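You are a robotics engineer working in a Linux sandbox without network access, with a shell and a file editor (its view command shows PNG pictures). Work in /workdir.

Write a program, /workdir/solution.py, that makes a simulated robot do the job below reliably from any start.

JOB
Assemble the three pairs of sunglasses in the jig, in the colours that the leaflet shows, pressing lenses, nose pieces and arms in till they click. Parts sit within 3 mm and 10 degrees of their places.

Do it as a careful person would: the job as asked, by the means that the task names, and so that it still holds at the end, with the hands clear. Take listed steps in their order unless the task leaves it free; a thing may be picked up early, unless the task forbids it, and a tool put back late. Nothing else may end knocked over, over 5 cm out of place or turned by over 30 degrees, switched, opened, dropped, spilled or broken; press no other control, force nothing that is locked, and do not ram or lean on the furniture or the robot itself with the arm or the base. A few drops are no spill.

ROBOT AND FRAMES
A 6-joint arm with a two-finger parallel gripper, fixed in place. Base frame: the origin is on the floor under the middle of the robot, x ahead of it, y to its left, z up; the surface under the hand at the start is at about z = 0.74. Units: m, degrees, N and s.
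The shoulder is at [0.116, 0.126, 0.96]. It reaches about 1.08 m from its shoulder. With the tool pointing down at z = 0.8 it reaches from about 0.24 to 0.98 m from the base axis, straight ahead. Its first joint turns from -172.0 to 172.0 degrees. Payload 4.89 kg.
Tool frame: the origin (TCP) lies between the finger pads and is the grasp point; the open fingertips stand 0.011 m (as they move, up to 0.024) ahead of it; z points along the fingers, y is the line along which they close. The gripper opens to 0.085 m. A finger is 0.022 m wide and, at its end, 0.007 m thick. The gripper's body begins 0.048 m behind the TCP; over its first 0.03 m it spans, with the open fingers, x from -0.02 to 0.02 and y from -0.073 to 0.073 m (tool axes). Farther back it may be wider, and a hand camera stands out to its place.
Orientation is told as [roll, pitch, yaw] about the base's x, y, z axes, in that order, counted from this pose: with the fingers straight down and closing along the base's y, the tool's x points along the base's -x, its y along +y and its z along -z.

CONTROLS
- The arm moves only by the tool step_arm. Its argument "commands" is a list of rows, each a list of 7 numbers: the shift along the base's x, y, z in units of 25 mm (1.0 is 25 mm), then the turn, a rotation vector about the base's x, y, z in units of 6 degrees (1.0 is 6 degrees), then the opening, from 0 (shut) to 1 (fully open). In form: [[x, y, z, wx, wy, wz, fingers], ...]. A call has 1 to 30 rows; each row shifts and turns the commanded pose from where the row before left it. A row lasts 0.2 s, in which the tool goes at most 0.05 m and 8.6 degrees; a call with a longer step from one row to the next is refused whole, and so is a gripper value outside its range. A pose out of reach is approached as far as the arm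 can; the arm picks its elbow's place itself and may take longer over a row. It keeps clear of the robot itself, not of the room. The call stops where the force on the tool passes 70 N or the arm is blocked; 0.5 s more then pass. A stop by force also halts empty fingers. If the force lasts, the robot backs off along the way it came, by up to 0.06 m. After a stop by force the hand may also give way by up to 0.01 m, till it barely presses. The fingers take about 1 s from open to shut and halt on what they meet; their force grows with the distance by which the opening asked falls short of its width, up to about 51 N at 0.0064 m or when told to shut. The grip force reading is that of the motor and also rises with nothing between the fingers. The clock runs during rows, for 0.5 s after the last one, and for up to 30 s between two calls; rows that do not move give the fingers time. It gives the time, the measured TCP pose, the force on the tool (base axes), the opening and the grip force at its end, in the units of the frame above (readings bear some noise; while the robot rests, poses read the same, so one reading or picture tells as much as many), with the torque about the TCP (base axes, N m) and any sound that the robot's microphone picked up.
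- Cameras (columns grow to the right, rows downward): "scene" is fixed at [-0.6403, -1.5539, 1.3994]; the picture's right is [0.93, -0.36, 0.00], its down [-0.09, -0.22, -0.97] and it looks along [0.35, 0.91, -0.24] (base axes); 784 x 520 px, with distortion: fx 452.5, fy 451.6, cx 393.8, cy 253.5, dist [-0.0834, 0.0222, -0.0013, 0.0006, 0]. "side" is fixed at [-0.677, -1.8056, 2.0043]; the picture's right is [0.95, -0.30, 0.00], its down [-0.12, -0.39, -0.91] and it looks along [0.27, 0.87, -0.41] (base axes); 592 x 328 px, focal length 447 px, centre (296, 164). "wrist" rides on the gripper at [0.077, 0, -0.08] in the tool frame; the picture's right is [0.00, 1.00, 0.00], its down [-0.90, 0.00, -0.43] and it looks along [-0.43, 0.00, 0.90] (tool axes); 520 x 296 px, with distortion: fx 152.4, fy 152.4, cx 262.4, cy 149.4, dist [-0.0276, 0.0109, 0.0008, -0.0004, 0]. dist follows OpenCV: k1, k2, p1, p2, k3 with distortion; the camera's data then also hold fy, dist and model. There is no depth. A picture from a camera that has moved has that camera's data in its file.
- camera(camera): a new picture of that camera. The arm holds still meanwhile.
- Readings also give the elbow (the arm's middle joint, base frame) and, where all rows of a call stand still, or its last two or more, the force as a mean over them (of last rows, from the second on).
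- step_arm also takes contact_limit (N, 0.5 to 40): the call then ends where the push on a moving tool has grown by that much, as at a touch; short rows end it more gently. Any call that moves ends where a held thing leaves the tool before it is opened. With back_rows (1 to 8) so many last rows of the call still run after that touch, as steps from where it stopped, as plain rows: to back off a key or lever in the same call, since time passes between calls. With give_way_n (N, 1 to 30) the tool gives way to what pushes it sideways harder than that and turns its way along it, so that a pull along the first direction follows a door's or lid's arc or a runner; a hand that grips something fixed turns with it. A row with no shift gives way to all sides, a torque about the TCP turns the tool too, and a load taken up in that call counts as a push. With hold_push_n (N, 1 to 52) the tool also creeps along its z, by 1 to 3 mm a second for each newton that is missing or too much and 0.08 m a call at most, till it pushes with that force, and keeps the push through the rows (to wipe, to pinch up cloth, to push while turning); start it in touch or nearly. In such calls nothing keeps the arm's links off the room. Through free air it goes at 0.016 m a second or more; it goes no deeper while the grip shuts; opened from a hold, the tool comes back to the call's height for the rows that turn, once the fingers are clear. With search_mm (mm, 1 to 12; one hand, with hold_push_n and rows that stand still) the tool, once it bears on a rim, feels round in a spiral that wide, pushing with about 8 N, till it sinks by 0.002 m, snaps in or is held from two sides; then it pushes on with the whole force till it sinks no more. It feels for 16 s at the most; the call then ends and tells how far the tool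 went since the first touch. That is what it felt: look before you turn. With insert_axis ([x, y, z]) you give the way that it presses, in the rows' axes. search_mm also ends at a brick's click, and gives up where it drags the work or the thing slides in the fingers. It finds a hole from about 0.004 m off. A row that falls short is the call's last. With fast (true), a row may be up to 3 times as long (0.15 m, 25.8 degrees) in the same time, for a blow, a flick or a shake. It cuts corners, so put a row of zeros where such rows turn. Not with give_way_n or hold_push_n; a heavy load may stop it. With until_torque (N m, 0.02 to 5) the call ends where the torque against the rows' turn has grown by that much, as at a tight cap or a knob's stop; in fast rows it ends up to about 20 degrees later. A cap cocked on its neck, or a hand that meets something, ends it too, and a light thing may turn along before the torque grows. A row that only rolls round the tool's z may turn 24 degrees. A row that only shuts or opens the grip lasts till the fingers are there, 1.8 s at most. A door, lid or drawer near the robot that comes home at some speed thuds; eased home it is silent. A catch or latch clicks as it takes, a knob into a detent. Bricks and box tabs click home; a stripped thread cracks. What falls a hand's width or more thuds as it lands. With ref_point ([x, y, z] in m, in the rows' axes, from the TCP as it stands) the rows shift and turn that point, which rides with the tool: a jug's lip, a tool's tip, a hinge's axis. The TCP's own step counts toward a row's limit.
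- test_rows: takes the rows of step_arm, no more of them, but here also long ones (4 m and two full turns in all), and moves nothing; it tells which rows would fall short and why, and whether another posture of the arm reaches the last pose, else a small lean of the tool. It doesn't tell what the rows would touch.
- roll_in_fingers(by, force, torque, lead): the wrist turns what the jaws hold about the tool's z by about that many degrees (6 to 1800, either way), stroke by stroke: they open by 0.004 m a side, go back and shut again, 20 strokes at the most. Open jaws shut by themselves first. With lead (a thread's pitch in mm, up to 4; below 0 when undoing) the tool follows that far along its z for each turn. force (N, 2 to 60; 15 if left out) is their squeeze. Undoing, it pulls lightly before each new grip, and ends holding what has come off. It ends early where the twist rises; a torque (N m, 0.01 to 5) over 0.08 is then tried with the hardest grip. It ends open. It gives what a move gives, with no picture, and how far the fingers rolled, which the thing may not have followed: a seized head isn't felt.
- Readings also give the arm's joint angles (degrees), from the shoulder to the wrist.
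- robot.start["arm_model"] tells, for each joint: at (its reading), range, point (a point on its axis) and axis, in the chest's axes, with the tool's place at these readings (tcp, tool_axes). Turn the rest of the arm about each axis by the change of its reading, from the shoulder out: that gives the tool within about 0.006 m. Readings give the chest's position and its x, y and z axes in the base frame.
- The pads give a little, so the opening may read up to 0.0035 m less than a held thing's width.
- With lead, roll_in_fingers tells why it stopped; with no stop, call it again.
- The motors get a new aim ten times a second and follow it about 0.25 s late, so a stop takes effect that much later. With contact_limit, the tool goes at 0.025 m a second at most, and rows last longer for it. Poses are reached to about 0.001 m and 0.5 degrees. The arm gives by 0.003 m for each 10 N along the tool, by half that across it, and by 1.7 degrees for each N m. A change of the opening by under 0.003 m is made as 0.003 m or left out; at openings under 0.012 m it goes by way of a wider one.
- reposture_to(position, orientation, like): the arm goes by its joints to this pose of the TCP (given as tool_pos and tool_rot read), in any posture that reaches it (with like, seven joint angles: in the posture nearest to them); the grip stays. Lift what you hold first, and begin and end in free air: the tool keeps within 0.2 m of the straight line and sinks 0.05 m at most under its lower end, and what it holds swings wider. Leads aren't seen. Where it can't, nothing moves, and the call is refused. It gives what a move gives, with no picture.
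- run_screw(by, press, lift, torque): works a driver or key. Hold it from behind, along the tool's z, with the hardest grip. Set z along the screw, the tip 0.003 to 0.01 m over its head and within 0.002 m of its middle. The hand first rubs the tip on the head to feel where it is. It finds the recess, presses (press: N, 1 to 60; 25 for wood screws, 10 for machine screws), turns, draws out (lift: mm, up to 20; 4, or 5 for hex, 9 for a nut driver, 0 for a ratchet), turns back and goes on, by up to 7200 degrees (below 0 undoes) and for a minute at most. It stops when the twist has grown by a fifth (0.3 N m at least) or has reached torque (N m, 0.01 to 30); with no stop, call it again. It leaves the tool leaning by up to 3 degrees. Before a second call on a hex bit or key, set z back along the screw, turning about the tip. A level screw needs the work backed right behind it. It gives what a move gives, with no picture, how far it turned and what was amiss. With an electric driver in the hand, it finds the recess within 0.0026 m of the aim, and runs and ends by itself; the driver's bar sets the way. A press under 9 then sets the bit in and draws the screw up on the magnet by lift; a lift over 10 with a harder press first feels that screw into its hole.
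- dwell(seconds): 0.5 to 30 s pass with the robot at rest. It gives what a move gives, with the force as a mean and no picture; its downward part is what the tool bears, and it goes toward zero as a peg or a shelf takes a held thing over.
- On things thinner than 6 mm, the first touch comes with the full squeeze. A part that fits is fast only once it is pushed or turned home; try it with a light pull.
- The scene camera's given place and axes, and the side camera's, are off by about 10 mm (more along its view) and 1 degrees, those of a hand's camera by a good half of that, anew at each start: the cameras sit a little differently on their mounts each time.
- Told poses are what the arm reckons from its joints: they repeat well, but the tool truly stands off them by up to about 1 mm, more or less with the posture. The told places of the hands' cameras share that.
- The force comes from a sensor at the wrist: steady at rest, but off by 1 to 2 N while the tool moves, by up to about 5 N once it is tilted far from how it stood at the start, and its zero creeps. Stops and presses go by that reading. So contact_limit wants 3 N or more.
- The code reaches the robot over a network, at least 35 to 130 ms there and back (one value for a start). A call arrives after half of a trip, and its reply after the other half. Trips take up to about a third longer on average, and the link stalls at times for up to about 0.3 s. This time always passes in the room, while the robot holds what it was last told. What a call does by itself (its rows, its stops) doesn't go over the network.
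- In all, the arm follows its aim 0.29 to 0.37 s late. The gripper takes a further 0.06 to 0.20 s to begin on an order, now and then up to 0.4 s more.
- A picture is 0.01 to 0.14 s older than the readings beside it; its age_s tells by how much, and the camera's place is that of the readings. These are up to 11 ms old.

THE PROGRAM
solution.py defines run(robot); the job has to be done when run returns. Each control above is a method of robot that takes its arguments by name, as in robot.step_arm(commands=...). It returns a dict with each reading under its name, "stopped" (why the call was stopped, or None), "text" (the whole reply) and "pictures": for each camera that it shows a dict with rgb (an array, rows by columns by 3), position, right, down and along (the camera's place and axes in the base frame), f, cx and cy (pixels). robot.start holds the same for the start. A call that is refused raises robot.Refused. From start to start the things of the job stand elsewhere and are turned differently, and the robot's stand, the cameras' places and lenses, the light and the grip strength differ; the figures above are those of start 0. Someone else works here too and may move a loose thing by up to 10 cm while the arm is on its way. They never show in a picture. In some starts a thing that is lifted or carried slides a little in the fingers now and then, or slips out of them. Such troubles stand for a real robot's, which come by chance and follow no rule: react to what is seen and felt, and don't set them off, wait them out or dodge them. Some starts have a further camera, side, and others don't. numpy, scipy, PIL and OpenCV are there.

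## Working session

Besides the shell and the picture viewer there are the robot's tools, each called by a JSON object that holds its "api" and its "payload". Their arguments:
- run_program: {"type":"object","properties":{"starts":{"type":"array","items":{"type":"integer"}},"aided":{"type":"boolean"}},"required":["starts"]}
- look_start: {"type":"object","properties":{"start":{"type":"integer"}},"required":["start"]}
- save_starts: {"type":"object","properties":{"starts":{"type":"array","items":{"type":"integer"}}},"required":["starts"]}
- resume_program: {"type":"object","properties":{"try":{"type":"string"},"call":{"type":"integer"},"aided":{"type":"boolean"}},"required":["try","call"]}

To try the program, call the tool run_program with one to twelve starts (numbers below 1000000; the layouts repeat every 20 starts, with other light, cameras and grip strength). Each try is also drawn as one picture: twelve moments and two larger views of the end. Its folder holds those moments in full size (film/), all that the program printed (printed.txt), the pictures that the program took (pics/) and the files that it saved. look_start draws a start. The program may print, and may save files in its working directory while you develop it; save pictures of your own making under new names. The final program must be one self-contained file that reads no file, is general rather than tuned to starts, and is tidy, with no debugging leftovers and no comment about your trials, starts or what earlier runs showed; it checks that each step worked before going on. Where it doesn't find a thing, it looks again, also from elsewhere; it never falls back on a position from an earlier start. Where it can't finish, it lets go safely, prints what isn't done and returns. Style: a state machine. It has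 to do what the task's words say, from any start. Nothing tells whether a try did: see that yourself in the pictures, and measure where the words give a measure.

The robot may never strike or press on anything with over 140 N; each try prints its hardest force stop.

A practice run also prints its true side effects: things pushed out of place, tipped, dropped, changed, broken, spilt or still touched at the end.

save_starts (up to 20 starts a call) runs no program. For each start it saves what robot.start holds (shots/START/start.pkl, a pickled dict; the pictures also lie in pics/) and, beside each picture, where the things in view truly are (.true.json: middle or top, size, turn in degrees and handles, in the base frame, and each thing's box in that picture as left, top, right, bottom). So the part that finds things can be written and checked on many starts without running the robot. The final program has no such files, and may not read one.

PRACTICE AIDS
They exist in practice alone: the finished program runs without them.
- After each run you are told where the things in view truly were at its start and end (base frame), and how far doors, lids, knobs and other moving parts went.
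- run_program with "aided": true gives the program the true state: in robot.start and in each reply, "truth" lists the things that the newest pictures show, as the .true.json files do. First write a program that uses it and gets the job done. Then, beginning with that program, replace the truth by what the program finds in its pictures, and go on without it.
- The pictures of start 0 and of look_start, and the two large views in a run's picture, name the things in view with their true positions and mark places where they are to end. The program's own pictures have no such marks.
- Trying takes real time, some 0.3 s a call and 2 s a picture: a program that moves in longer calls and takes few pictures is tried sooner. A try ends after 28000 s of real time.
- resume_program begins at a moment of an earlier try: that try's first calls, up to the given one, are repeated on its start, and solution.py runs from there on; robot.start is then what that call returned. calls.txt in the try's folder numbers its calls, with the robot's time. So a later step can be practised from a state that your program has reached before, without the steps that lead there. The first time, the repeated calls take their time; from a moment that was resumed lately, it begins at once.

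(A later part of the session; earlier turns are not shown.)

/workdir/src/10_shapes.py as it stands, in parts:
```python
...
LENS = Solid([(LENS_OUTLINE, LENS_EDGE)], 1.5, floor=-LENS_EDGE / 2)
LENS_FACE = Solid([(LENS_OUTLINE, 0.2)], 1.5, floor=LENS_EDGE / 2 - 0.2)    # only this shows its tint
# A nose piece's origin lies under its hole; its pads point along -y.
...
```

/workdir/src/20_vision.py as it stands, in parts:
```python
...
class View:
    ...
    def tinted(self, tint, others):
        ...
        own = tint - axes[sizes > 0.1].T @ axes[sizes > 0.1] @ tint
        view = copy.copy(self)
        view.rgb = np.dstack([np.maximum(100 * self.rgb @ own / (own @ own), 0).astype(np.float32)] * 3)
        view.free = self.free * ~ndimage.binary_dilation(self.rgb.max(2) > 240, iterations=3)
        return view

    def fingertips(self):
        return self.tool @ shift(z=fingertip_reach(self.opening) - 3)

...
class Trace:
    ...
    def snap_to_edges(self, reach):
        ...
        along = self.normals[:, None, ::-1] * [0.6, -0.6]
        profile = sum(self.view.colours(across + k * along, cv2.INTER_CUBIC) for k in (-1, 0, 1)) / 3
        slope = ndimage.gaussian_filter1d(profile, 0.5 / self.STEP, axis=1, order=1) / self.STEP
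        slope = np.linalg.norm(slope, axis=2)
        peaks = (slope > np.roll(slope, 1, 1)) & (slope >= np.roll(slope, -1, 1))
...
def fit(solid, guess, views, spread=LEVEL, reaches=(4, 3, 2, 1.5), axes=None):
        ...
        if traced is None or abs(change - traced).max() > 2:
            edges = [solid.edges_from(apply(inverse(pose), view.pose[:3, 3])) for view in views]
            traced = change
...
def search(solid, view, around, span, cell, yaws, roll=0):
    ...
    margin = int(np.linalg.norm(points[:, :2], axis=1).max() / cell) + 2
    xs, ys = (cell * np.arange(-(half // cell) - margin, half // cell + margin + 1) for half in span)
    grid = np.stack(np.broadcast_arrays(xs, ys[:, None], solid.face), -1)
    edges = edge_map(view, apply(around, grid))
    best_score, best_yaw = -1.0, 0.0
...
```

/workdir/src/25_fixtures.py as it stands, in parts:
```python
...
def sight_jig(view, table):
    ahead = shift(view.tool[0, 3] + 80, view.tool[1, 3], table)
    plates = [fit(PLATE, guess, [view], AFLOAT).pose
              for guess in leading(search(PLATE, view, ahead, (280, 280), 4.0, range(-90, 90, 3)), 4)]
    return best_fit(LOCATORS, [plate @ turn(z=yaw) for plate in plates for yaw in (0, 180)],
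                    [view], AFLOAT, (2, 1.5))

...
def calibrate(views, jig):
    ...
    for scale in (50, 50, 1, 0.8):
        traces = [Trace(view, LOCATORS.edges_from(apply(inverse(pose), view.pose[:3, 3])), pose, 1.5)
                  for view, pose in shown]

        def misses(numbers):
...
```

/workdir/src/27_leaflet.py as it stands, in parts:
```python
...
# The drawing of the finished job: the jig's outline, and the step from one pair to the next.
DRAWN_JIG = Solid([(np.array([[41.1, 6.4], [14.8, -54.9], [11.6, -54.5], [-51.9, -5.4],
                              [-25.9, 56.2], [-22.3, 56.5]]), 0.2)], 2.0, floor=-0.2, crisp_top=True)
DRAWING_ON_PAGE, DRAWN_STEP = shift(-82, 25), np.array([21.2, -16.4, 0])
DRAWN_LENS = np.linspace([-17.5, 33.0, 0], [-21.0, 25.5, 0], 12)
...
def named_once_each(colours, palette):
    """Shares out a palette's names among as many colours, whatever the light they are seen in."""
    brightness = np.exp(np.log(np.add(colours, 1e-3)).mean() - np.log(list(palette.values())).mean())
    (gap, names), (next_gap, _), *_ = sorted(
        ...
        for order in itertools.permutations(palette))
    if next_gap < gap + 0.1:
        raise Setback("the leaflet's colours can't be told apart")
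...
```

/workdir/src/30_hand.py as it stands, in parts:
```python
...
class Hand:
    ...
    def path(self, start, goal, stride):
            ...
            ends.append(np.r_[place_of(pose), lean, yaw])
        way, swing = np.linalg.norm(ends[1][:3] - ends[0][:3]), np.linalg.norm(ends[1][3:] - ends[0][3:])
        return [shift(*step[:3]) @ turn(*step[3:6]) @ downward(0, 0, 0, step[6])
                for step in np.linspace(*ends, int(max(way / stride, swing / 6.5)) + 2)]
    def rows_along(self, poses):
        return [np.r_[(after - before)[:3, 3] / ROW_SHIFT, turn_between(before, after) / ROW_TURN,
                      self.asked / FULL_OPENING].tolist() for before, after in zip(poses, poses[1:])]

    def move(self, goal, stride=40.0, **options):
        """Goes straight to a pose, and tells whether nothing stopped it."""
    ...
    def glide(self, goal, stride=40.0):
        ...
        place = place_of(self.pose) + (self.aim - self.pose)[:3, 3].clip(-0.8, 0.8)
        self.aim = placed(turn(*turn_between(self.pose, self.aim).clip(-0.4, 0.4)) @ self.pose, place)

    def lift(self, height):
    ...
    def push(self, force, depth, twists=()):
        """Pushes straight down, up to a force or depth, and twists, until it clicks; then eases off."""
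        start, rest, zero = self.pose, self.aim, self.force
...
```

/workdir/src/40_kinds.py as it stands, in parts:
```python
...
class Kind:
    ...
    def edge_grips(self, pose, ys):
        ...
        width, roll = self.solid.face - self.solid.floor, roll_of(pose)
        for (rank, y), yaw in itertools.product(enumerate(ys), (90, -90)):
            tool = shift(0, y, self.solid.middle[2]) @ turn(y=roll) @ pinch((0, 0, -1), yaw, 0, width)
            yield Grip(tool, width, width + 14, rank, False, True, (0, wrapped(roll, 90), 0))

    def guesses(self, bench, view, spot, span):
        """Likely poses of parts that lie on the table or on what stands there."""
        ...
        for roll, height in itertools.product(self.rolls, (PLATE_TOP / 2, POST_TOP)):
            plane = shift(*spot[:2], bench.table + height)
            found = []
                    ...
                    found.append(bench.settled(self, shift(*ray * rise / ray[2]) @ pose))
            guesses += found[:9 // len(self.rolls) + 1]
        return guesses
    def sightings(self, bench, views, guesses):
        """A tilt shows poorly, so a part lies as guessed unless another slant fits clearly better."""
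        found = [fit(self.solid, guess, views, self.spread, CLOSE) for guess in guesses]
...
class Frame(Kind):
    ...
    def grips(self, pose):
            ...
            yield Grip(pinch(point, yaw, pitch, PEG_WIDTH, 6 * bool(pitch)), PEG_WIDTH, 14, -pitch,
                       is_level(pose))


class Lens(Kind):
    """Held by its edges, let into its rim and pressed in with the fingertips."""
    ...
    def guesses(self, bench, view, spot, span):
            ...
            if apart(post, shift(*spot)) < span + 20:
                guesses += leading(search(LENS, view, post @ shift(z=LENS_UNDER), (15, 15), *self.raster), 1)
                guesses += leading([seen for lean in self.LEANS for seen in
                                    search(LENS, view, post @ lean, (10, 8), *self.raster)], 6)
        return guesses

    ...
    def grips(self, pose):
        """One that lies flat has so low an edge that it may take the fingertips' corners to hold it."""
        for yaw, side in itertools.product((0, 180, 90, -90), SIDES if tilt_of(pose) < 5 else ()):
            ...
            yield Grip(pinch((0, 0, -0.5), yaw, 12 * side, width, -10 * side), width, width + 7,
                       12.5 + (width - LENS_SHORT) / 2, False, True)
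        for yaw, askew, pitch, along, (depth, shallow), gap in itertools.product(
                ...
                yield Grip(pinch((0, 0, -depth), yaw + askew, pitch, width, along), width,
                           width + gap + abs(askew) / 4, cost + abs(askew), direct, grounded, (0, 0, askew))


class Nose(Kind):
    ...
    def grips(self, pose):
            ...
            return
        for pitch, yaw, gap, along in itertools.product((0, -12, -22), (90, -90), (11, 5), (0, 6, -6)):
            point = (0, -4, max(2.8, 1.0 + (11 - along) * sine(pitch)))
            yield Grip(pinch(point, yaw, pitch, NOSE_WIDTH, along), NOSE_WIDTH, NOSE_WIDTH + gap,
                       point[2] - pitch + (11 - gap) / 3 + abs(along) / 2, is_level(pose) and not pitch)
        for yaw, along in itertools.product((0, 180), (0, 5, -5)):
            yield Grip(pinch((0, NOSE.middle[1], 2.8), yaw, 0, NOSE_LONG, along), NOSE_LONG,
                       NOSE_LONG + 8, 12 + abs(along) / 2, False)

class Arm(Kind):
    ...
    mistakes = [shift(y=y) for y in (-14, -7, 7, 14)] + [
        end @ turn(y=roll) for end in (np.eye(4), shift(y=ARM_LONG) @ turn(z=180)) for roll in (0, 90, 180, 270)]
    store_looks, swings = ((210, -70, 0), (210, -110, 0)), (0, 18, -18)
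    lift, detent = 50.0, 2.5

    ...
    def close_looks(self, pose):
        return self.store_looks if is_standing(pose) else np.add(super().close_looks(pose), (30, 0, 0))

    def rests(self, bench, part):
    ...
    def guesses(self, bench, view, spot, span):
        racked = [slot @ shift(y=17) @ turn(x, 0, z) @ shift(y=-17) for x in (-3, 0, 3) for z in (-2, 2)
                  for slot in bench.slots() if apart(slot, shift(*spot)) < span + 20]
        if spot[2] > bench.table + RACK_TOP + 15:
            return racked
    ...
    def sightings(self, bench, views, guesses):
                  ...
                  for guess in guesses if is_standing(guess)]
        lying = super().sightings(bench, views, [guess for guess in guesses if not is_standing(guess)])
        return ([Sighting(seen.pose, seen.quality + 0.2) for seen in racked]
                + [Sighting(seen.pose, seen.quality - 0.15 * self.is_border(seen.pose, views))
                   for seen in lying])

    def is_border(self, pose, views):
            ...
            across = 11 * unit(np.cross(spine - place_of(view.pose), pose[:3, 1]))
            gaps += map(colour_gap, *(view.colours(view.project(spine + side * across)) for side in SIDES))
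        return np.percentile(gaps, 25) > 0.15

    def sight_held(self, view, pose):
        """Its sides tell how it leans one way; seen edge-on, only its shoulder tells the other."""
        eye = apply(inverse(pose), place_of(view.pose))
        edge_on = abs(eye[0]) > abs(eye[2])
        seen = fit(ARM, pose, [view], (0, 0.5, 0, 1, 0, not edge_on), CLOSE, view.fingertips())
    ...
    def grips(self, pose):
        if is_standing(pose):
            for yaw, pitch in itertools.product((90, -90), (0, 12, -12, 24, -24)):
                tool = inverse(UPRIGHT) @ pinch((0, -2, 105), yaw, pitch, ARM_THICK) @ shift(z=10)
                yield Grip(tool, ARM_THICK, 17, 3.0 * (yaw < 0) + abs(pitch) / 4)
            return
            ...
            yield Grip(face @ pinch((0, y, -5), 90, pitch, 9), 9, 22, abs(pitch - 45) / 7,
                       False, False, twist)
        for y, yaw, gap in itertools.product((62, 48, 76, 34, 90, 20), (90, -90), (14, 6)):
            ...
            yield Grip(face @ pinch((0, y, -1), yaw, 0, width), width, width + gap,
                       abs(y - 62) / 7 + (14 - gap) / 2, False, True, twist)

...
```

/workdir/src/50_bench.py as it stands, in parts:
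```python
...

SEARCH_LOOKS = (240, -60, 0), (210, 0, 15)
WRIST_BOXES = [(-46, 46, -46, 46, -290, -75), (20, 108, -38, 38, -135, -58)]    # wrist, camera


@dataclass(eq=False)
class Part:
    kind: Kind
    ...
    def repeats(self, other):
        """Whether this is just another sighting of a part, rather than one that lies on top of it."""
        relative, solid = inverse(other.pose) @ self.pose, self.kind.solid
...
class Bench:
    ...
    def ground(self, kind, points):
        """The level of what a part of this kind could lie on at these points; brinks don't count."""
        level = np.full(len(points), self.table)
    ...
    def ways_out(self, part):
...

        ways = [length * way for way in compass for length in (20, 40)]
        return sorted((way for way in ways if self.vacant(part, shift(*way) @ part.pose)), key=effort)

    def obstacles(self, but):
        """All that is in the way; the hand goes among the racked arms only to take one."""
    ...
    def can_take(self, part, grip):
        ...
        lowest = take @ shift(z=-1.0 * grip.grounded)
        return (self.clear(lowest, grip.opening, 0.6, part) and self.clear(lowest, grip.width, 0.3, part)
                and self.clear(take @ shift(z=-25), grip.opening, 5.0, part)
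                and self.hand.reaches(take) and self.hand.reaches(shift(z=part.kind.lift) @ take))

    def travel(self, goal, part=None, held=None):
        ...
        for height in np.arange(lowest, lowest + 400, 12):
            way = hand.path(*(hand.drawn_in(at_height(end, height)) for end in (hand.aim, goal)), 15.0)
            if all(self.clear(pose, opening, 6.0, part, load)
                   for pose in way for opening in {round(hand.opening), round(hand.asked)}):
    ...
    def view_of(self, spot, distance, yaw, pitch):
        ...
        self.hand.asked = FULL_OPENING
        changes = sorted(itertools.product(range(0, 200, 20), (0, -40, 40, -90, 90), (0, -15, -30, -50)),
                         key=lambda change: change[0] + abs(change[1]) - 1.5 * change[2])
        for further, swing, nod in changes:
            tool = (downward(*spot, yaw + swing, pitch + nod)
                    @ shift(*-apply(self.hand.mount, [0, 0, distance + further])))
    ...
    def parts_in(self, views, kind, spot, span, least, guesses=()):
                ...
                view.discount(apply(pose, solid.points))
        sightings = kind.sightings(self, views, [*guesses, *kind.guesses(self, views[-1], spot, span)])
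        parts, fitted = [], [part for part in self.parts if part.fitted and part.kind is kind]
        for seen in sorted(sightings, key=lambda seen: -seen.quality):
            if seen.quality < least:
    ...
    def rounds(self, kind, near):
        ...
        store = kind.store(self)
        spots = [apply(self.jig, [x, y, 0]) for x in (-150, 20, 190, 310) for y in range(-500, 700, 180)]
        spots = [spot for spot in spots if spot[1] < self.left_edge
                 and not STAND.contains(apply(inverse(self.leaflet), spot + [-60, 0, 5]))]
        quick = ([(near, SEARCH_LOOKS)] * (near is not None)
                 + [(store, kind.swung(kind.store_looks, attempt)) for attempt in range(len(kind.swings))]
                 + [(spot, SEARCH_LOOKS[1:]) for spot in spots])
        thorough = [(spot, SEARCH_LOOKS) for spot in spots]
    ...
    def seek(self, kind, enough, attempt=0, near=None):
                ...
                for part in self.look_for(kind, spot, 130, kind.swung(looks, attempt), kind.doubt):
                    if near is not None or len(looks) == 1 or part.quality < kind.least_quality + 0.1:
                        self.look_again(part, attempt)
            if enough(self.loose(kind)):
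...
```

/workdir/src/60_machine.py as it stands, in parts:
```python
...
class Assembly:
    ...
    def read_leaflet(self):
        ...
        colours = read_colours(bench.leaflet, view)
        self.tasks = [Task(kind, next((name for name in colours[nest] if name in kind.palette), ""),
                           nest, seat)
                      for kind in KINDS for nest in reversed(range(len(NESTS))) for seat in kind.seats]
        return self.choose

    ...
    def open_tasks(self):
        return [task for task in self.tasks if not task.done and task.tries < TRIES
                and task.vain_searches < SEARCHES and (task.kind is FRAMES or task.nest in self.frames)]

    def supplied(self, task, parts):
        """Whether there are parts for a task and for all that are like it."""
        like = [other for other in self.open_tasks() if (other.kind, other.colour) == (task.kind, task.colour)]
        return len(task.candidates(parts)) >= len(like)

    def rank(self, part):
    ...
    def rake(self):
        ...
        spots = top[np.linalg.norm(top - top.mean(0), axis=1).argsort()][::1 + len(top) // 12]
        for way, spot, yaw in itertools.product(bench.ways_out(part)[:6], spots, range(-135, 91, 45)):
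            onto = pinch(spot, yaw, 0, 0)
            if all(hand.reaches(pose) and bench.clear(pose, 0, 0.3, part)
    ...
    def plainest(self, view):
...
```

View /workdir/runs/037_start26/film.png

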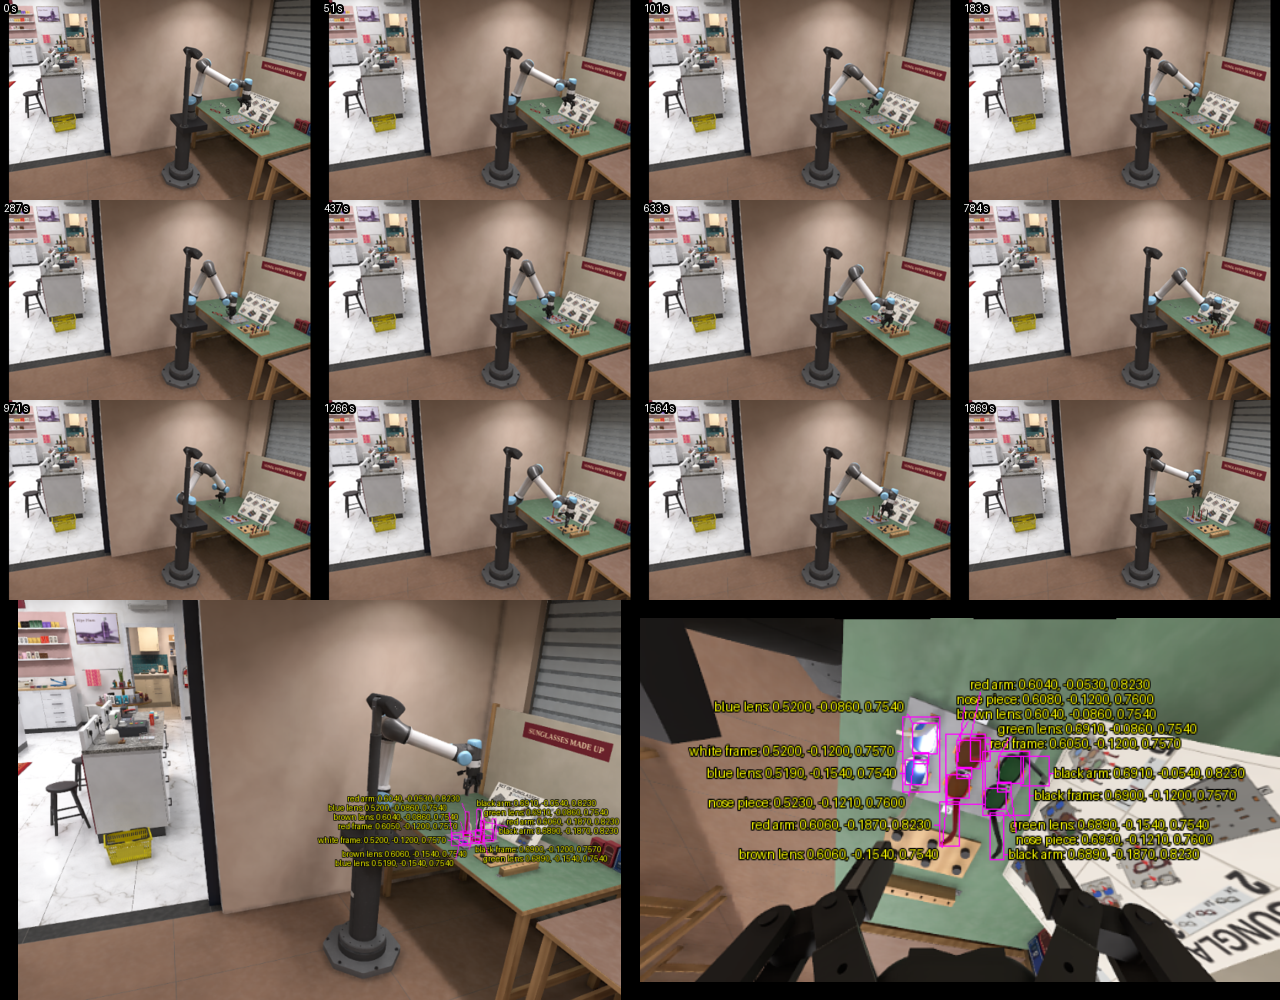

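```bash
cd /workdir && cat > dev/t.py <<'EOF'
from ed import *
sub(10, '''LENS_FACE = Solid([(LENS_OUTLINE, 0.2)], 1.5, floor=LENS_EDGE / 2 - 0.2)    # only this shows its tint''',
        '''LENS_FACE = Solid([(LENS_OUTLINE, 0.2)], 1.5, floor=LENS_EDGE / 2 - 0.2)    # what shows its tint''')
sub(20, '''        view = copy.copy(self)
        view.rgb = np.dstack([np.maximum(100 * self.rgb @ own / (own @ own), 0).astype(np.float32)] * 3)
''', '''        view, share = copy.copy(self), np.maximum(100 * self.rgb @ own / (own @ own), 0)
        view.rgb = np.dstack(3 * [share.astype(np.float32)])
''')
sub(20, '''        profile = sum(self.view.colours(across + k * along, cv2.INTER_CUBIC) for k in (-1, 0, 1)) / 3
''', '''        profile = sum(self.view.colours(across + k * along, cv2.INTER_CUBIC)
                      for k in (-1, 0, 1)) / 3
''')
sub(20, '''    xs, ys = (cell * np.arange(-(half // cell) - margin, half // cell + margin + 1) for half in span)
''', '''    xs, ys = (cell * np.arange(-(half // cell) - margin, half // cell + margin + 1)
              for half in span)
''')
sub(25, '''    plates = [fit(PLATE, guess, [view], AFLOAT).pose
              for guess in leading(search(PLATE, view, ahead, (280, 280), 4.0, range(-90, 90, 3)), 4)]
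''', '''    found = search(PLATE, view, ahead, (280, 280), 4.0, range(-90, 90, 3))
    plates = [fit(PLATE, guess, [view], AFLOAT).pose for guess in leading(found, 4)]
''')
sub(25, '''                    [view], AFLOAT, (2, 1.5))''', '''                    [view], AFLOAT, FINE)''')
sub(25, '''        traces = [Trace(view, LOCATORS.edges_from(apply(inverse(pose), view.pose[:3, 3])), pose, 1.5)
                  for view, pose in shown]
''', '''        traces = [Trace(view, LOCATORS.edges_from(view.eye(pose)), pose, 1.5)
                  for view, pose in shown]
''')
sub(20, '''    def fingertips(self):
''', '''    def eye(self, pose):
        """The camera's place in the axes of a pose."""
        return apply(inverse(pose), place_of(self.pose))

    def fingertips(self):
''')
sub(20, '''[solid.edges_from(apply(inverse(pose), view.pose[:3, 3])) for view in views]''', '''[solid.edges_from(view.eye(pose)) for view in views]''')
sub(40, '''        eye = apply(inverse(pose), place_of(view.pose))
''', '''        eye = view.eye(pose)
''')
sub(27, '''DRAWN_JIG = Solid([(np.array([[41.1, 6.4], [14.8, -54.9], [11.6, -54.5], [-51.9, -5.4],
                              [-25.9, 56.2], [-22.3, 56.5]]), 0.2)], 2.0, floor=-0.2, crisp_top=True)
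''', '''DRAWN_OUTLINE = np.array([[41.1, 6.4], [14.8, -54.9], [11.6, -54.5], [-51.9, -5.4],
                          [-25.9, 56.2], [-22.3, 56.5]])
DRAWN_JIG = Solid([(DRAWN_OUTLINE, 0.2)], 2.0, floor=-0.2, crisp_top=True)
''')
between(27, '''    brightness = np.exp(''', '''    if next_gap''', '''    light = np.exp(np.log(np.add(colours, 1e-3)).mean() - np.log(list(palette.values())).mean())
    (gap, names), (next_gap, _), *_ = sorted(
        (sum(colour_gap(seen / light, palette[name]) for seen, name in zip(colours, order)), order)
        for order in itertools.permutations(palette))
''')
sub(30, '''        way, swing = np.linalg.norm(ends[1][:3] - ends[0][:3]), np.linalg.norm(ends[1][3:] - ends[0][3:])
''', '''        way, swing = map(np.linalg.norm, np.split(ends[1] - ends[0], [3]))
''')
sub(30, '''                      self.asked / FULL_OPENING].tolist() for before, after in zip(poses, poses[1:])]
''', '''                      self.asked / FULL_OPENING].tolist()
                for before, after in zip(poses, poses[1:])]
''')
sub(30, '''        self.aim = placed(turn(*turn_between(self.pose, self.aim).clip(-0.4, 0.4)) @ self.pose, place)
''', '''        lag = turn_between(self.pose, self.aim).clip(-0.4, 0.4)
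        self.aim = placed(turn(*lag) @ self.pose, place)
''')
sub(30, '''"""Pushes straight down, up to a force or depth, and twists, until it clicks; then eases off."""''',
        '''"""Pushes down, up to a force or depth, and twists, until it clicks; then eases off."""''')
sub(40, '''        for (rank, y), yaw in itertools.product(enumerate(ys), (90, -90)):
            tool = shift(0, y, self.solid.middle[2]) @ turn(y=roll) @ pinch((0, 0, -1), yaw, 0, width)
            yield Grip(tool, width, width + 14, rank, False, True, (0, wrapped(roll, 90), 0))
''', '''        for (rank, y), yaw in itertools.product(enumerate(ys), (90, -90)):
            middle = shift(0, y, self.solid.middle[2]) @ turn(y=roll)
            yield Grip(middle @ pinch((0, 0, -1), yaw, 0, width), width, width + 14, rank,
                       direct=False, grounded=True, twist=(0, wrapped(roll, 90), 0))
''')
between(40, '''            plane = shift(*spot[:2], bench.table + height)''', '''            guesses += found[:9''', '''            plane, found = shift(*spot[:2], bench.table + height), []
            likely = search(self.solid, view, plane, (span, span), *self.raster, roll)
            for pose in leading(likely, 12):
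                middle = apply(pose, self.solid.middle)
                ray = place_of(view.pose) - middle
                rise = (apply(bench.settled(self, pose), self.solid.middle) - middle)[2]
                if -12 < rise < 22:
                    found.append(bench.settled(self, shift(*ray * rise / ray[2]) @ pose))
''')
sub(40, '''"""A tilt shows poorly, so a part lies as guessed unless another slant fits clearly better."""''',
        '''"""A tilt shows poorly, so a part lies as guessed unless a slant fits clearly better."""''')
sub(40, '''                guesses += leading(search(LENS, view, post @ shift(z=LENS_UNDER), (15, 15), *self.raster), 1)
                guesses += leading([seen for lean in self.LEANS for seen in
                                    search(LENS, view, post @ lean, (10, 8), *self.raster)], 6)
''', '''                level = search(LENS, view, post @ shift(z=LENS_UNDER), (15, 15), *self.raster)
                leaning = [seen for lean in self.LEANS
                           for seen in search(LENS, view, post @ lean, (10, 8), *self.raster)]
                guesses += leading(level, 1) + leading(leaning, 6)
''')
sub(40, '''"""One that lies flat has so low an edge that it may take the fingertips' corners to hold it."""''',
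        '''"""One that lies flat has so low an edge that only the fingertips' corners may hold it."""''')
sub(40, '''                       12.5 + (width - LENS_SHORT) / 2, False, True)''', '''                       12.5 + (width - LENS_SHORT) / 2, direct=False, grounded=True)''')
sub(40, '''                           width + gap + abs(askew) / 4, cost + abs(askew), direct, grounded, (0, 0, askew))
''', '''                           width + gap + abs(askew) / 4, cost + abs(askew), direct, grounded,
                           twist=(0, 0, askew))
''')
sub(40, '''        for pitch, yaw, gap, along in itertools.product((0, -12, -22), (90, -90), (11, 5), (0, 6, -6)):
''', '''        for pitch, yaw, gap, along in itertools.product(
                (0, -12, -22), (90, -90), (11, 5), (0, 6, -6)):
''')
sub(40, '''                       point[2] - pitch + (11 - gap) / 3 + abs(along) / 2, is_level(pose) and not pitch)
''', '''                       point[2] - pitch + (11 - gap) / 3 + abs(along) / 2,
                       direct=is_level(pose) and not pitch)
''')
sub(40, '''NOSE_LONG + 8, 12 + abs(along) / 2, False)''', '''NOSE_LONG + 8, 12 + abs(along) / 2, direct=False)''')
sub(40, '''                       is_level(pose))


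class Lens''', '''                       direct=is_level(pose))


class Lens''')
sub(40, '''        end @ turn(y=roll) for end in (np.eye(4), shift(y=ARM_LONG) @ turn(z=180)) for roll in (0, 90, 180, 270)]
''', '''        end @ turn(y=roll) for end in (np.eye(4), shift(y=ARM_LONG) @ turn(z=180))
        for roll in (0, 90, 180, 270)]
''')
sub(40, '''        return self.store_looks if is_standing(pose) else np.add(super().close_looks(pose), (30, 0, 0))
''', '''        if is_standing(pose):
            return self.store_looks
        return np.add(super().close_looks(pose), (30, 0, 0))
''')
sub(40, '''        racked = [slot @ shift(y=17) @ turn(x, 0, z) @ shift(y=-17) for x in (-3, 0, 3) for z in (-2, 2)
''', '''        racked = [slot @ shift(y=17) @ turn(x, 0, z) @ shift(y=-17)
                  for x in (-3, 0, 3) for z in (-2, 2)
''')
sub(40, '''        lying = super().sightings(bench, views, [guess for guess in guesses if not is_standing(guess)])
        return ([Sighting(seen.pose, seen.quality + 0.2) for seen in racked]
                + [Sighting(seen.pose, seen.quality - 0.15 * self.is_border(seen.pose, views))
                   for seen in lying])
''', '''        lying = [guess for guess in guesses if not is_standing(guess)]
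        return ([Sighting(seen.pose, seen.quality + 0.2) for seen in racked]
                + [Sighting(seen.pose, seen.quality - 0.15 * self.is_border(seen.pose, views))
                   for seen in super().sightings(bench, views, lying)])
''')
sub(40, '''            gaps += map(colour_gap, *(view.colours(view.project(spine + side * across)) for side in SIDES))
''', '''            beside = [view.colours(view.project(spine + side * across)) for side in SIDES]
            gaps += map(colour_gap, *beside)
''')
sub(40, '''                       False, False, twist)''', '''                       direct=False, twist=twist)''')
sub(40, '''(14 - gap) / 2, False, True, twist)''', '''(14 - gap) / 2, direct=False, grounded=True, twist=twist)''')
sub(50, '''"""Whether this is just another sighting of a part, rather than one that lies on top of it."""''',
        '''"""Whether this is another sighting of a part, rather than one that lies on top of it."""''')
sub(50, '''"""The level of what a part of this kind could lie on at these points; brinks don't count."""''',
        '''"""The level of what such a part could lie on at these points; brinks don't count."""''')
sub(50, '''        ways = [length * way for way in compass for length in (20, 40)]
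        return sorted((way for way in ways if self.vacant(part, shift(*way) @ part.pose)), key=effort)
''', '''        ways = [length * way for way in compass for length in (20, 40)
                if self.vacant(part, shift(*length * way) @ part.pose)]
        return sorted(ways, key=effort)
''')
sub(50, '''        return (self.clear(lowest, grip.opening, 0.6, part) and self.clear(lowest, grip.width, 0.3, part)
''', '''        return (self.clear(lowest, grip.opening, 0.6, part)
                and self.clear(lowest, grip.width, 0.3, part)
''')
sub(50, '''            way = hand.path(*(hand.drawn_in(at_height(end, height)) for end in (hand.aim, goal)), 15.0)
''', '''            ends = [hand.drawn_in(at_height(end, height)) for end in (hand.aim, goal)]
            way = hand.path(*ends, 15.0)
''')
sub(50, '''        changes = sorted(itertools.product(range(0, 200, 20), (0, -40, 40, -90, 90), (0, -15, -30, -50)),
                         key=lambda change: change[0] + abs(change[1]) - 1.5 * change[2])
        for further, swing, nod in changes:
''', '''        for further, swing, nod in OTHER_LOOKS:
''')
sub(50, '''SEARCH_LOOKS = (240, -60, 0), (210, 0, 15)
''', '''SEARCH_LOOKS = (240, -60, 0), (210, 0, 15)
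# How a look may be changed where there is no room for it, the slightest change first.
OTHER_LOOKS = sorted(
    itertools.product(range(0, 200, 20), (0, -40, 40, -90, 90), (0, -15, -30, -50)),
    key=lambda change: change[0] + abs(change[1]) - 1.5 * change[2])
''')
sub(50, '''        sightings = kind.sightings(self, views, [*guesses, *kind.guesses(self, views[-1], spot, span)])
''', '''        guesses = [*guesses, *kind.guesses(self, views[-1], spot, span)]
''')
sub(50, '''        for seen in sorted(sightings, key=lambda seen: -seen.quality):''', '''        for seen in sorted(kind.sightings(self, views, guesses), key=lambda seen: -seen.quality):''')
sub(50, '''        spots = [apply(self.jig, [x, y, 0]) for x in (-150, 20, 190, 310) for y in range(-500, 700, 180)]
''', '''        spots = [apply(self.jig, [x, y, 0])
                 for x in (-150, 20, 190, 310) for y in range(-500, 700, 180)]
''')
sub(50, '''                 + [(store, kind.swung(kind.store_looks, attempt)) for attempt in range(len(kind.swings))]
''', '''                 + [(store, np.add(kind.store_looks, (0, swing, 0))) for swing in kind.swings]
''')
sub(50, '''                    if near is not None or len(looks) == 1 or part.quality < kind.least_quality + 0.1:
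''', '''                    doubtful = len(looks) == 1 or part.quality < kind.least_quality + 0.1
                    if doubtful or near is not None:
''')
sub(60, '''        self.tasks = [Task(kind, next((name for name in colours[nest] if name in kind.palette), ""),
                           nest, seat)
                      for kind in KINDS for nest in reversed(range(len(NESTS))) for seat in kind.seats]
''', '''        for kind, nest in itertools.product(KINDS, reversed(range(len(NESTS)))):
            colour = next((name for name in colours[nest] if name in kind.palette), "")
            self.tasks += [Task(kind, colour, nest, seat) for seat in kind.seats]
''')
sub(60, '''        return [task for task in self.tasks if not task.done and task.tries < TRIES
                and task.vain_searches < SEARCHES and (task.kind is FRAMES or task.nest in self.frames)]
''', '''        return [task for task in self.tasks
                if not task.done and task.tries < TRIES and task.vain_searches < SEARCHES
                and (task.kind is FRAMES or task.nest in self.frames)]
''')
sub(60, '''        like = [other for other in self.open_tasks() if (other.kind, other.colour) == (task.kind, task.colour)]
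''', '''        like = [other for other in self.open_tasks()
                if (other.kind, other.colour) == (task.kind, task.colour)]
''')
sub(60, '''        for way, spot, yaw in itertools.product(bench.ways_out(part)[:6], spots, range(-135, 91, 45)):
''', '''        ways = bench.ways_out(part)[:6]
        for way, spot, yaw in itertools.product(ways, spots, range(-135, 91, 45)):
''')
sub(60, '''        grey, frame = self.bench.grey, self.frames[self.task.nest]
        return view.tinted(grey * TINTS[self.part.colour()], [grey, grey * PLASTICS[frame.colour()]])
''', '''        grey, plastic = self.bench.grey, PLASTICS[self.frames[self.task.nest].colour()]
        return view.tinted(grey * TINTS[self.part.colour()], [grey, grey * plastic])
''')
sub(60, '''            views = [self.bench.view_of(place_of(raised), *look) for look in kind.close_looks(raised)]
''', '''            views = [self.bench.view_of(place_of(raised), *look)
                     for look in kind.close_looks(raised)]
''')
sub(60, '''"""Draws a lens home by the edge that overhangs its rim, or turns it under two fingertips."""''',
        '''"""Draws a lens home by its overhanging edge, or turns it under two fingertips."""''')
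sub(60, '''        if (abs(wrapped(yaw_of(pose) - yaw_of(goal))) > 3 * apart(pose, goal)) != (self.task.nudges % 3 == 0):
''', '''        mostly_turned = abs(wrapped(yaw_of(pose) - yaw_of(goal))) > 3 * apart(pose, goal)
        if mostly_turned != (self.task.nudges % 3 == 0):    # each third time, the other way
''')
sub(60, '''"""Presses the part with the fingertips till it clicks, unless it is felt to lie too high."""''',
        '''"""Presses with the fingertips till it clicks, unless the part is felt to lie too high."""''')
sub(60, '''"""A part that has clicked is home; a frame, which doesn't click, has to be seen in its nest."""''',
        '''"""A part that has clicked is home; a frame doesn't click, and must be seen in its nest."""''')
sub(60, '''            if task.done and max(fit(task.kind.solid, task.fitted.pose, [view], STEADY, FINE).quality
                                 for view in views) < 0.3:
''', '''            fits = (fit(task.kind.solid, task.fitted.pose, [view], STEADY, FINE) for view in views)
            if task.done and all(seen.quality < 0.3 for seen in fits):
''')
EOF
PYTHONPATH=$PYTHONPATH:dev python dev/t.py && dev/mk.sh && awk 'length > 100 {print FILENAME":"FNR": "length": "$0}' src/*.py
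cat > dev/ends.py <<'EOF'
import sys,glob,cv2,numpy as np
ims=[]
for g in sys.argv[1:]:
  for r in sorted(glob.glob('runs/'+g)):
    p=sorted(glob.glob(r+'/pics/*_wrist.png'),key=lambda s:int(s.split('/')[-1].split('_')[0]))
    import os
    k=-3 if os.path.exists(r+'/log.txt') else -2
    row=[cv2.imread(f)[20:270,130:390] for f in p[k:][:2]]
    im=cv2.resize(np.hstack(row),None,fx=1.25,fy=1.25,interpolation=cv2.INTER_CUBIC); cv2.putText(im,r[5:],(3,14),0,0.5,(0,255,255),1); ims.append(im)
while len(ims)%2: ims.append(ims[0]*0)
cv2.imwrite('v/a.png',np.vstack([np.hstack(ims[i:i+2]) for i in range(0,len(ims),2)]))
EOF
ls runs/037_start26/pics | wc -l; ls runs/037_start26/pics | tail -4; python dev/ends.py '037*'
```

```text
1891 solution.py
446
985_wrist.json
985_wrist.png
998_wrist.json
998_wrist.png
```

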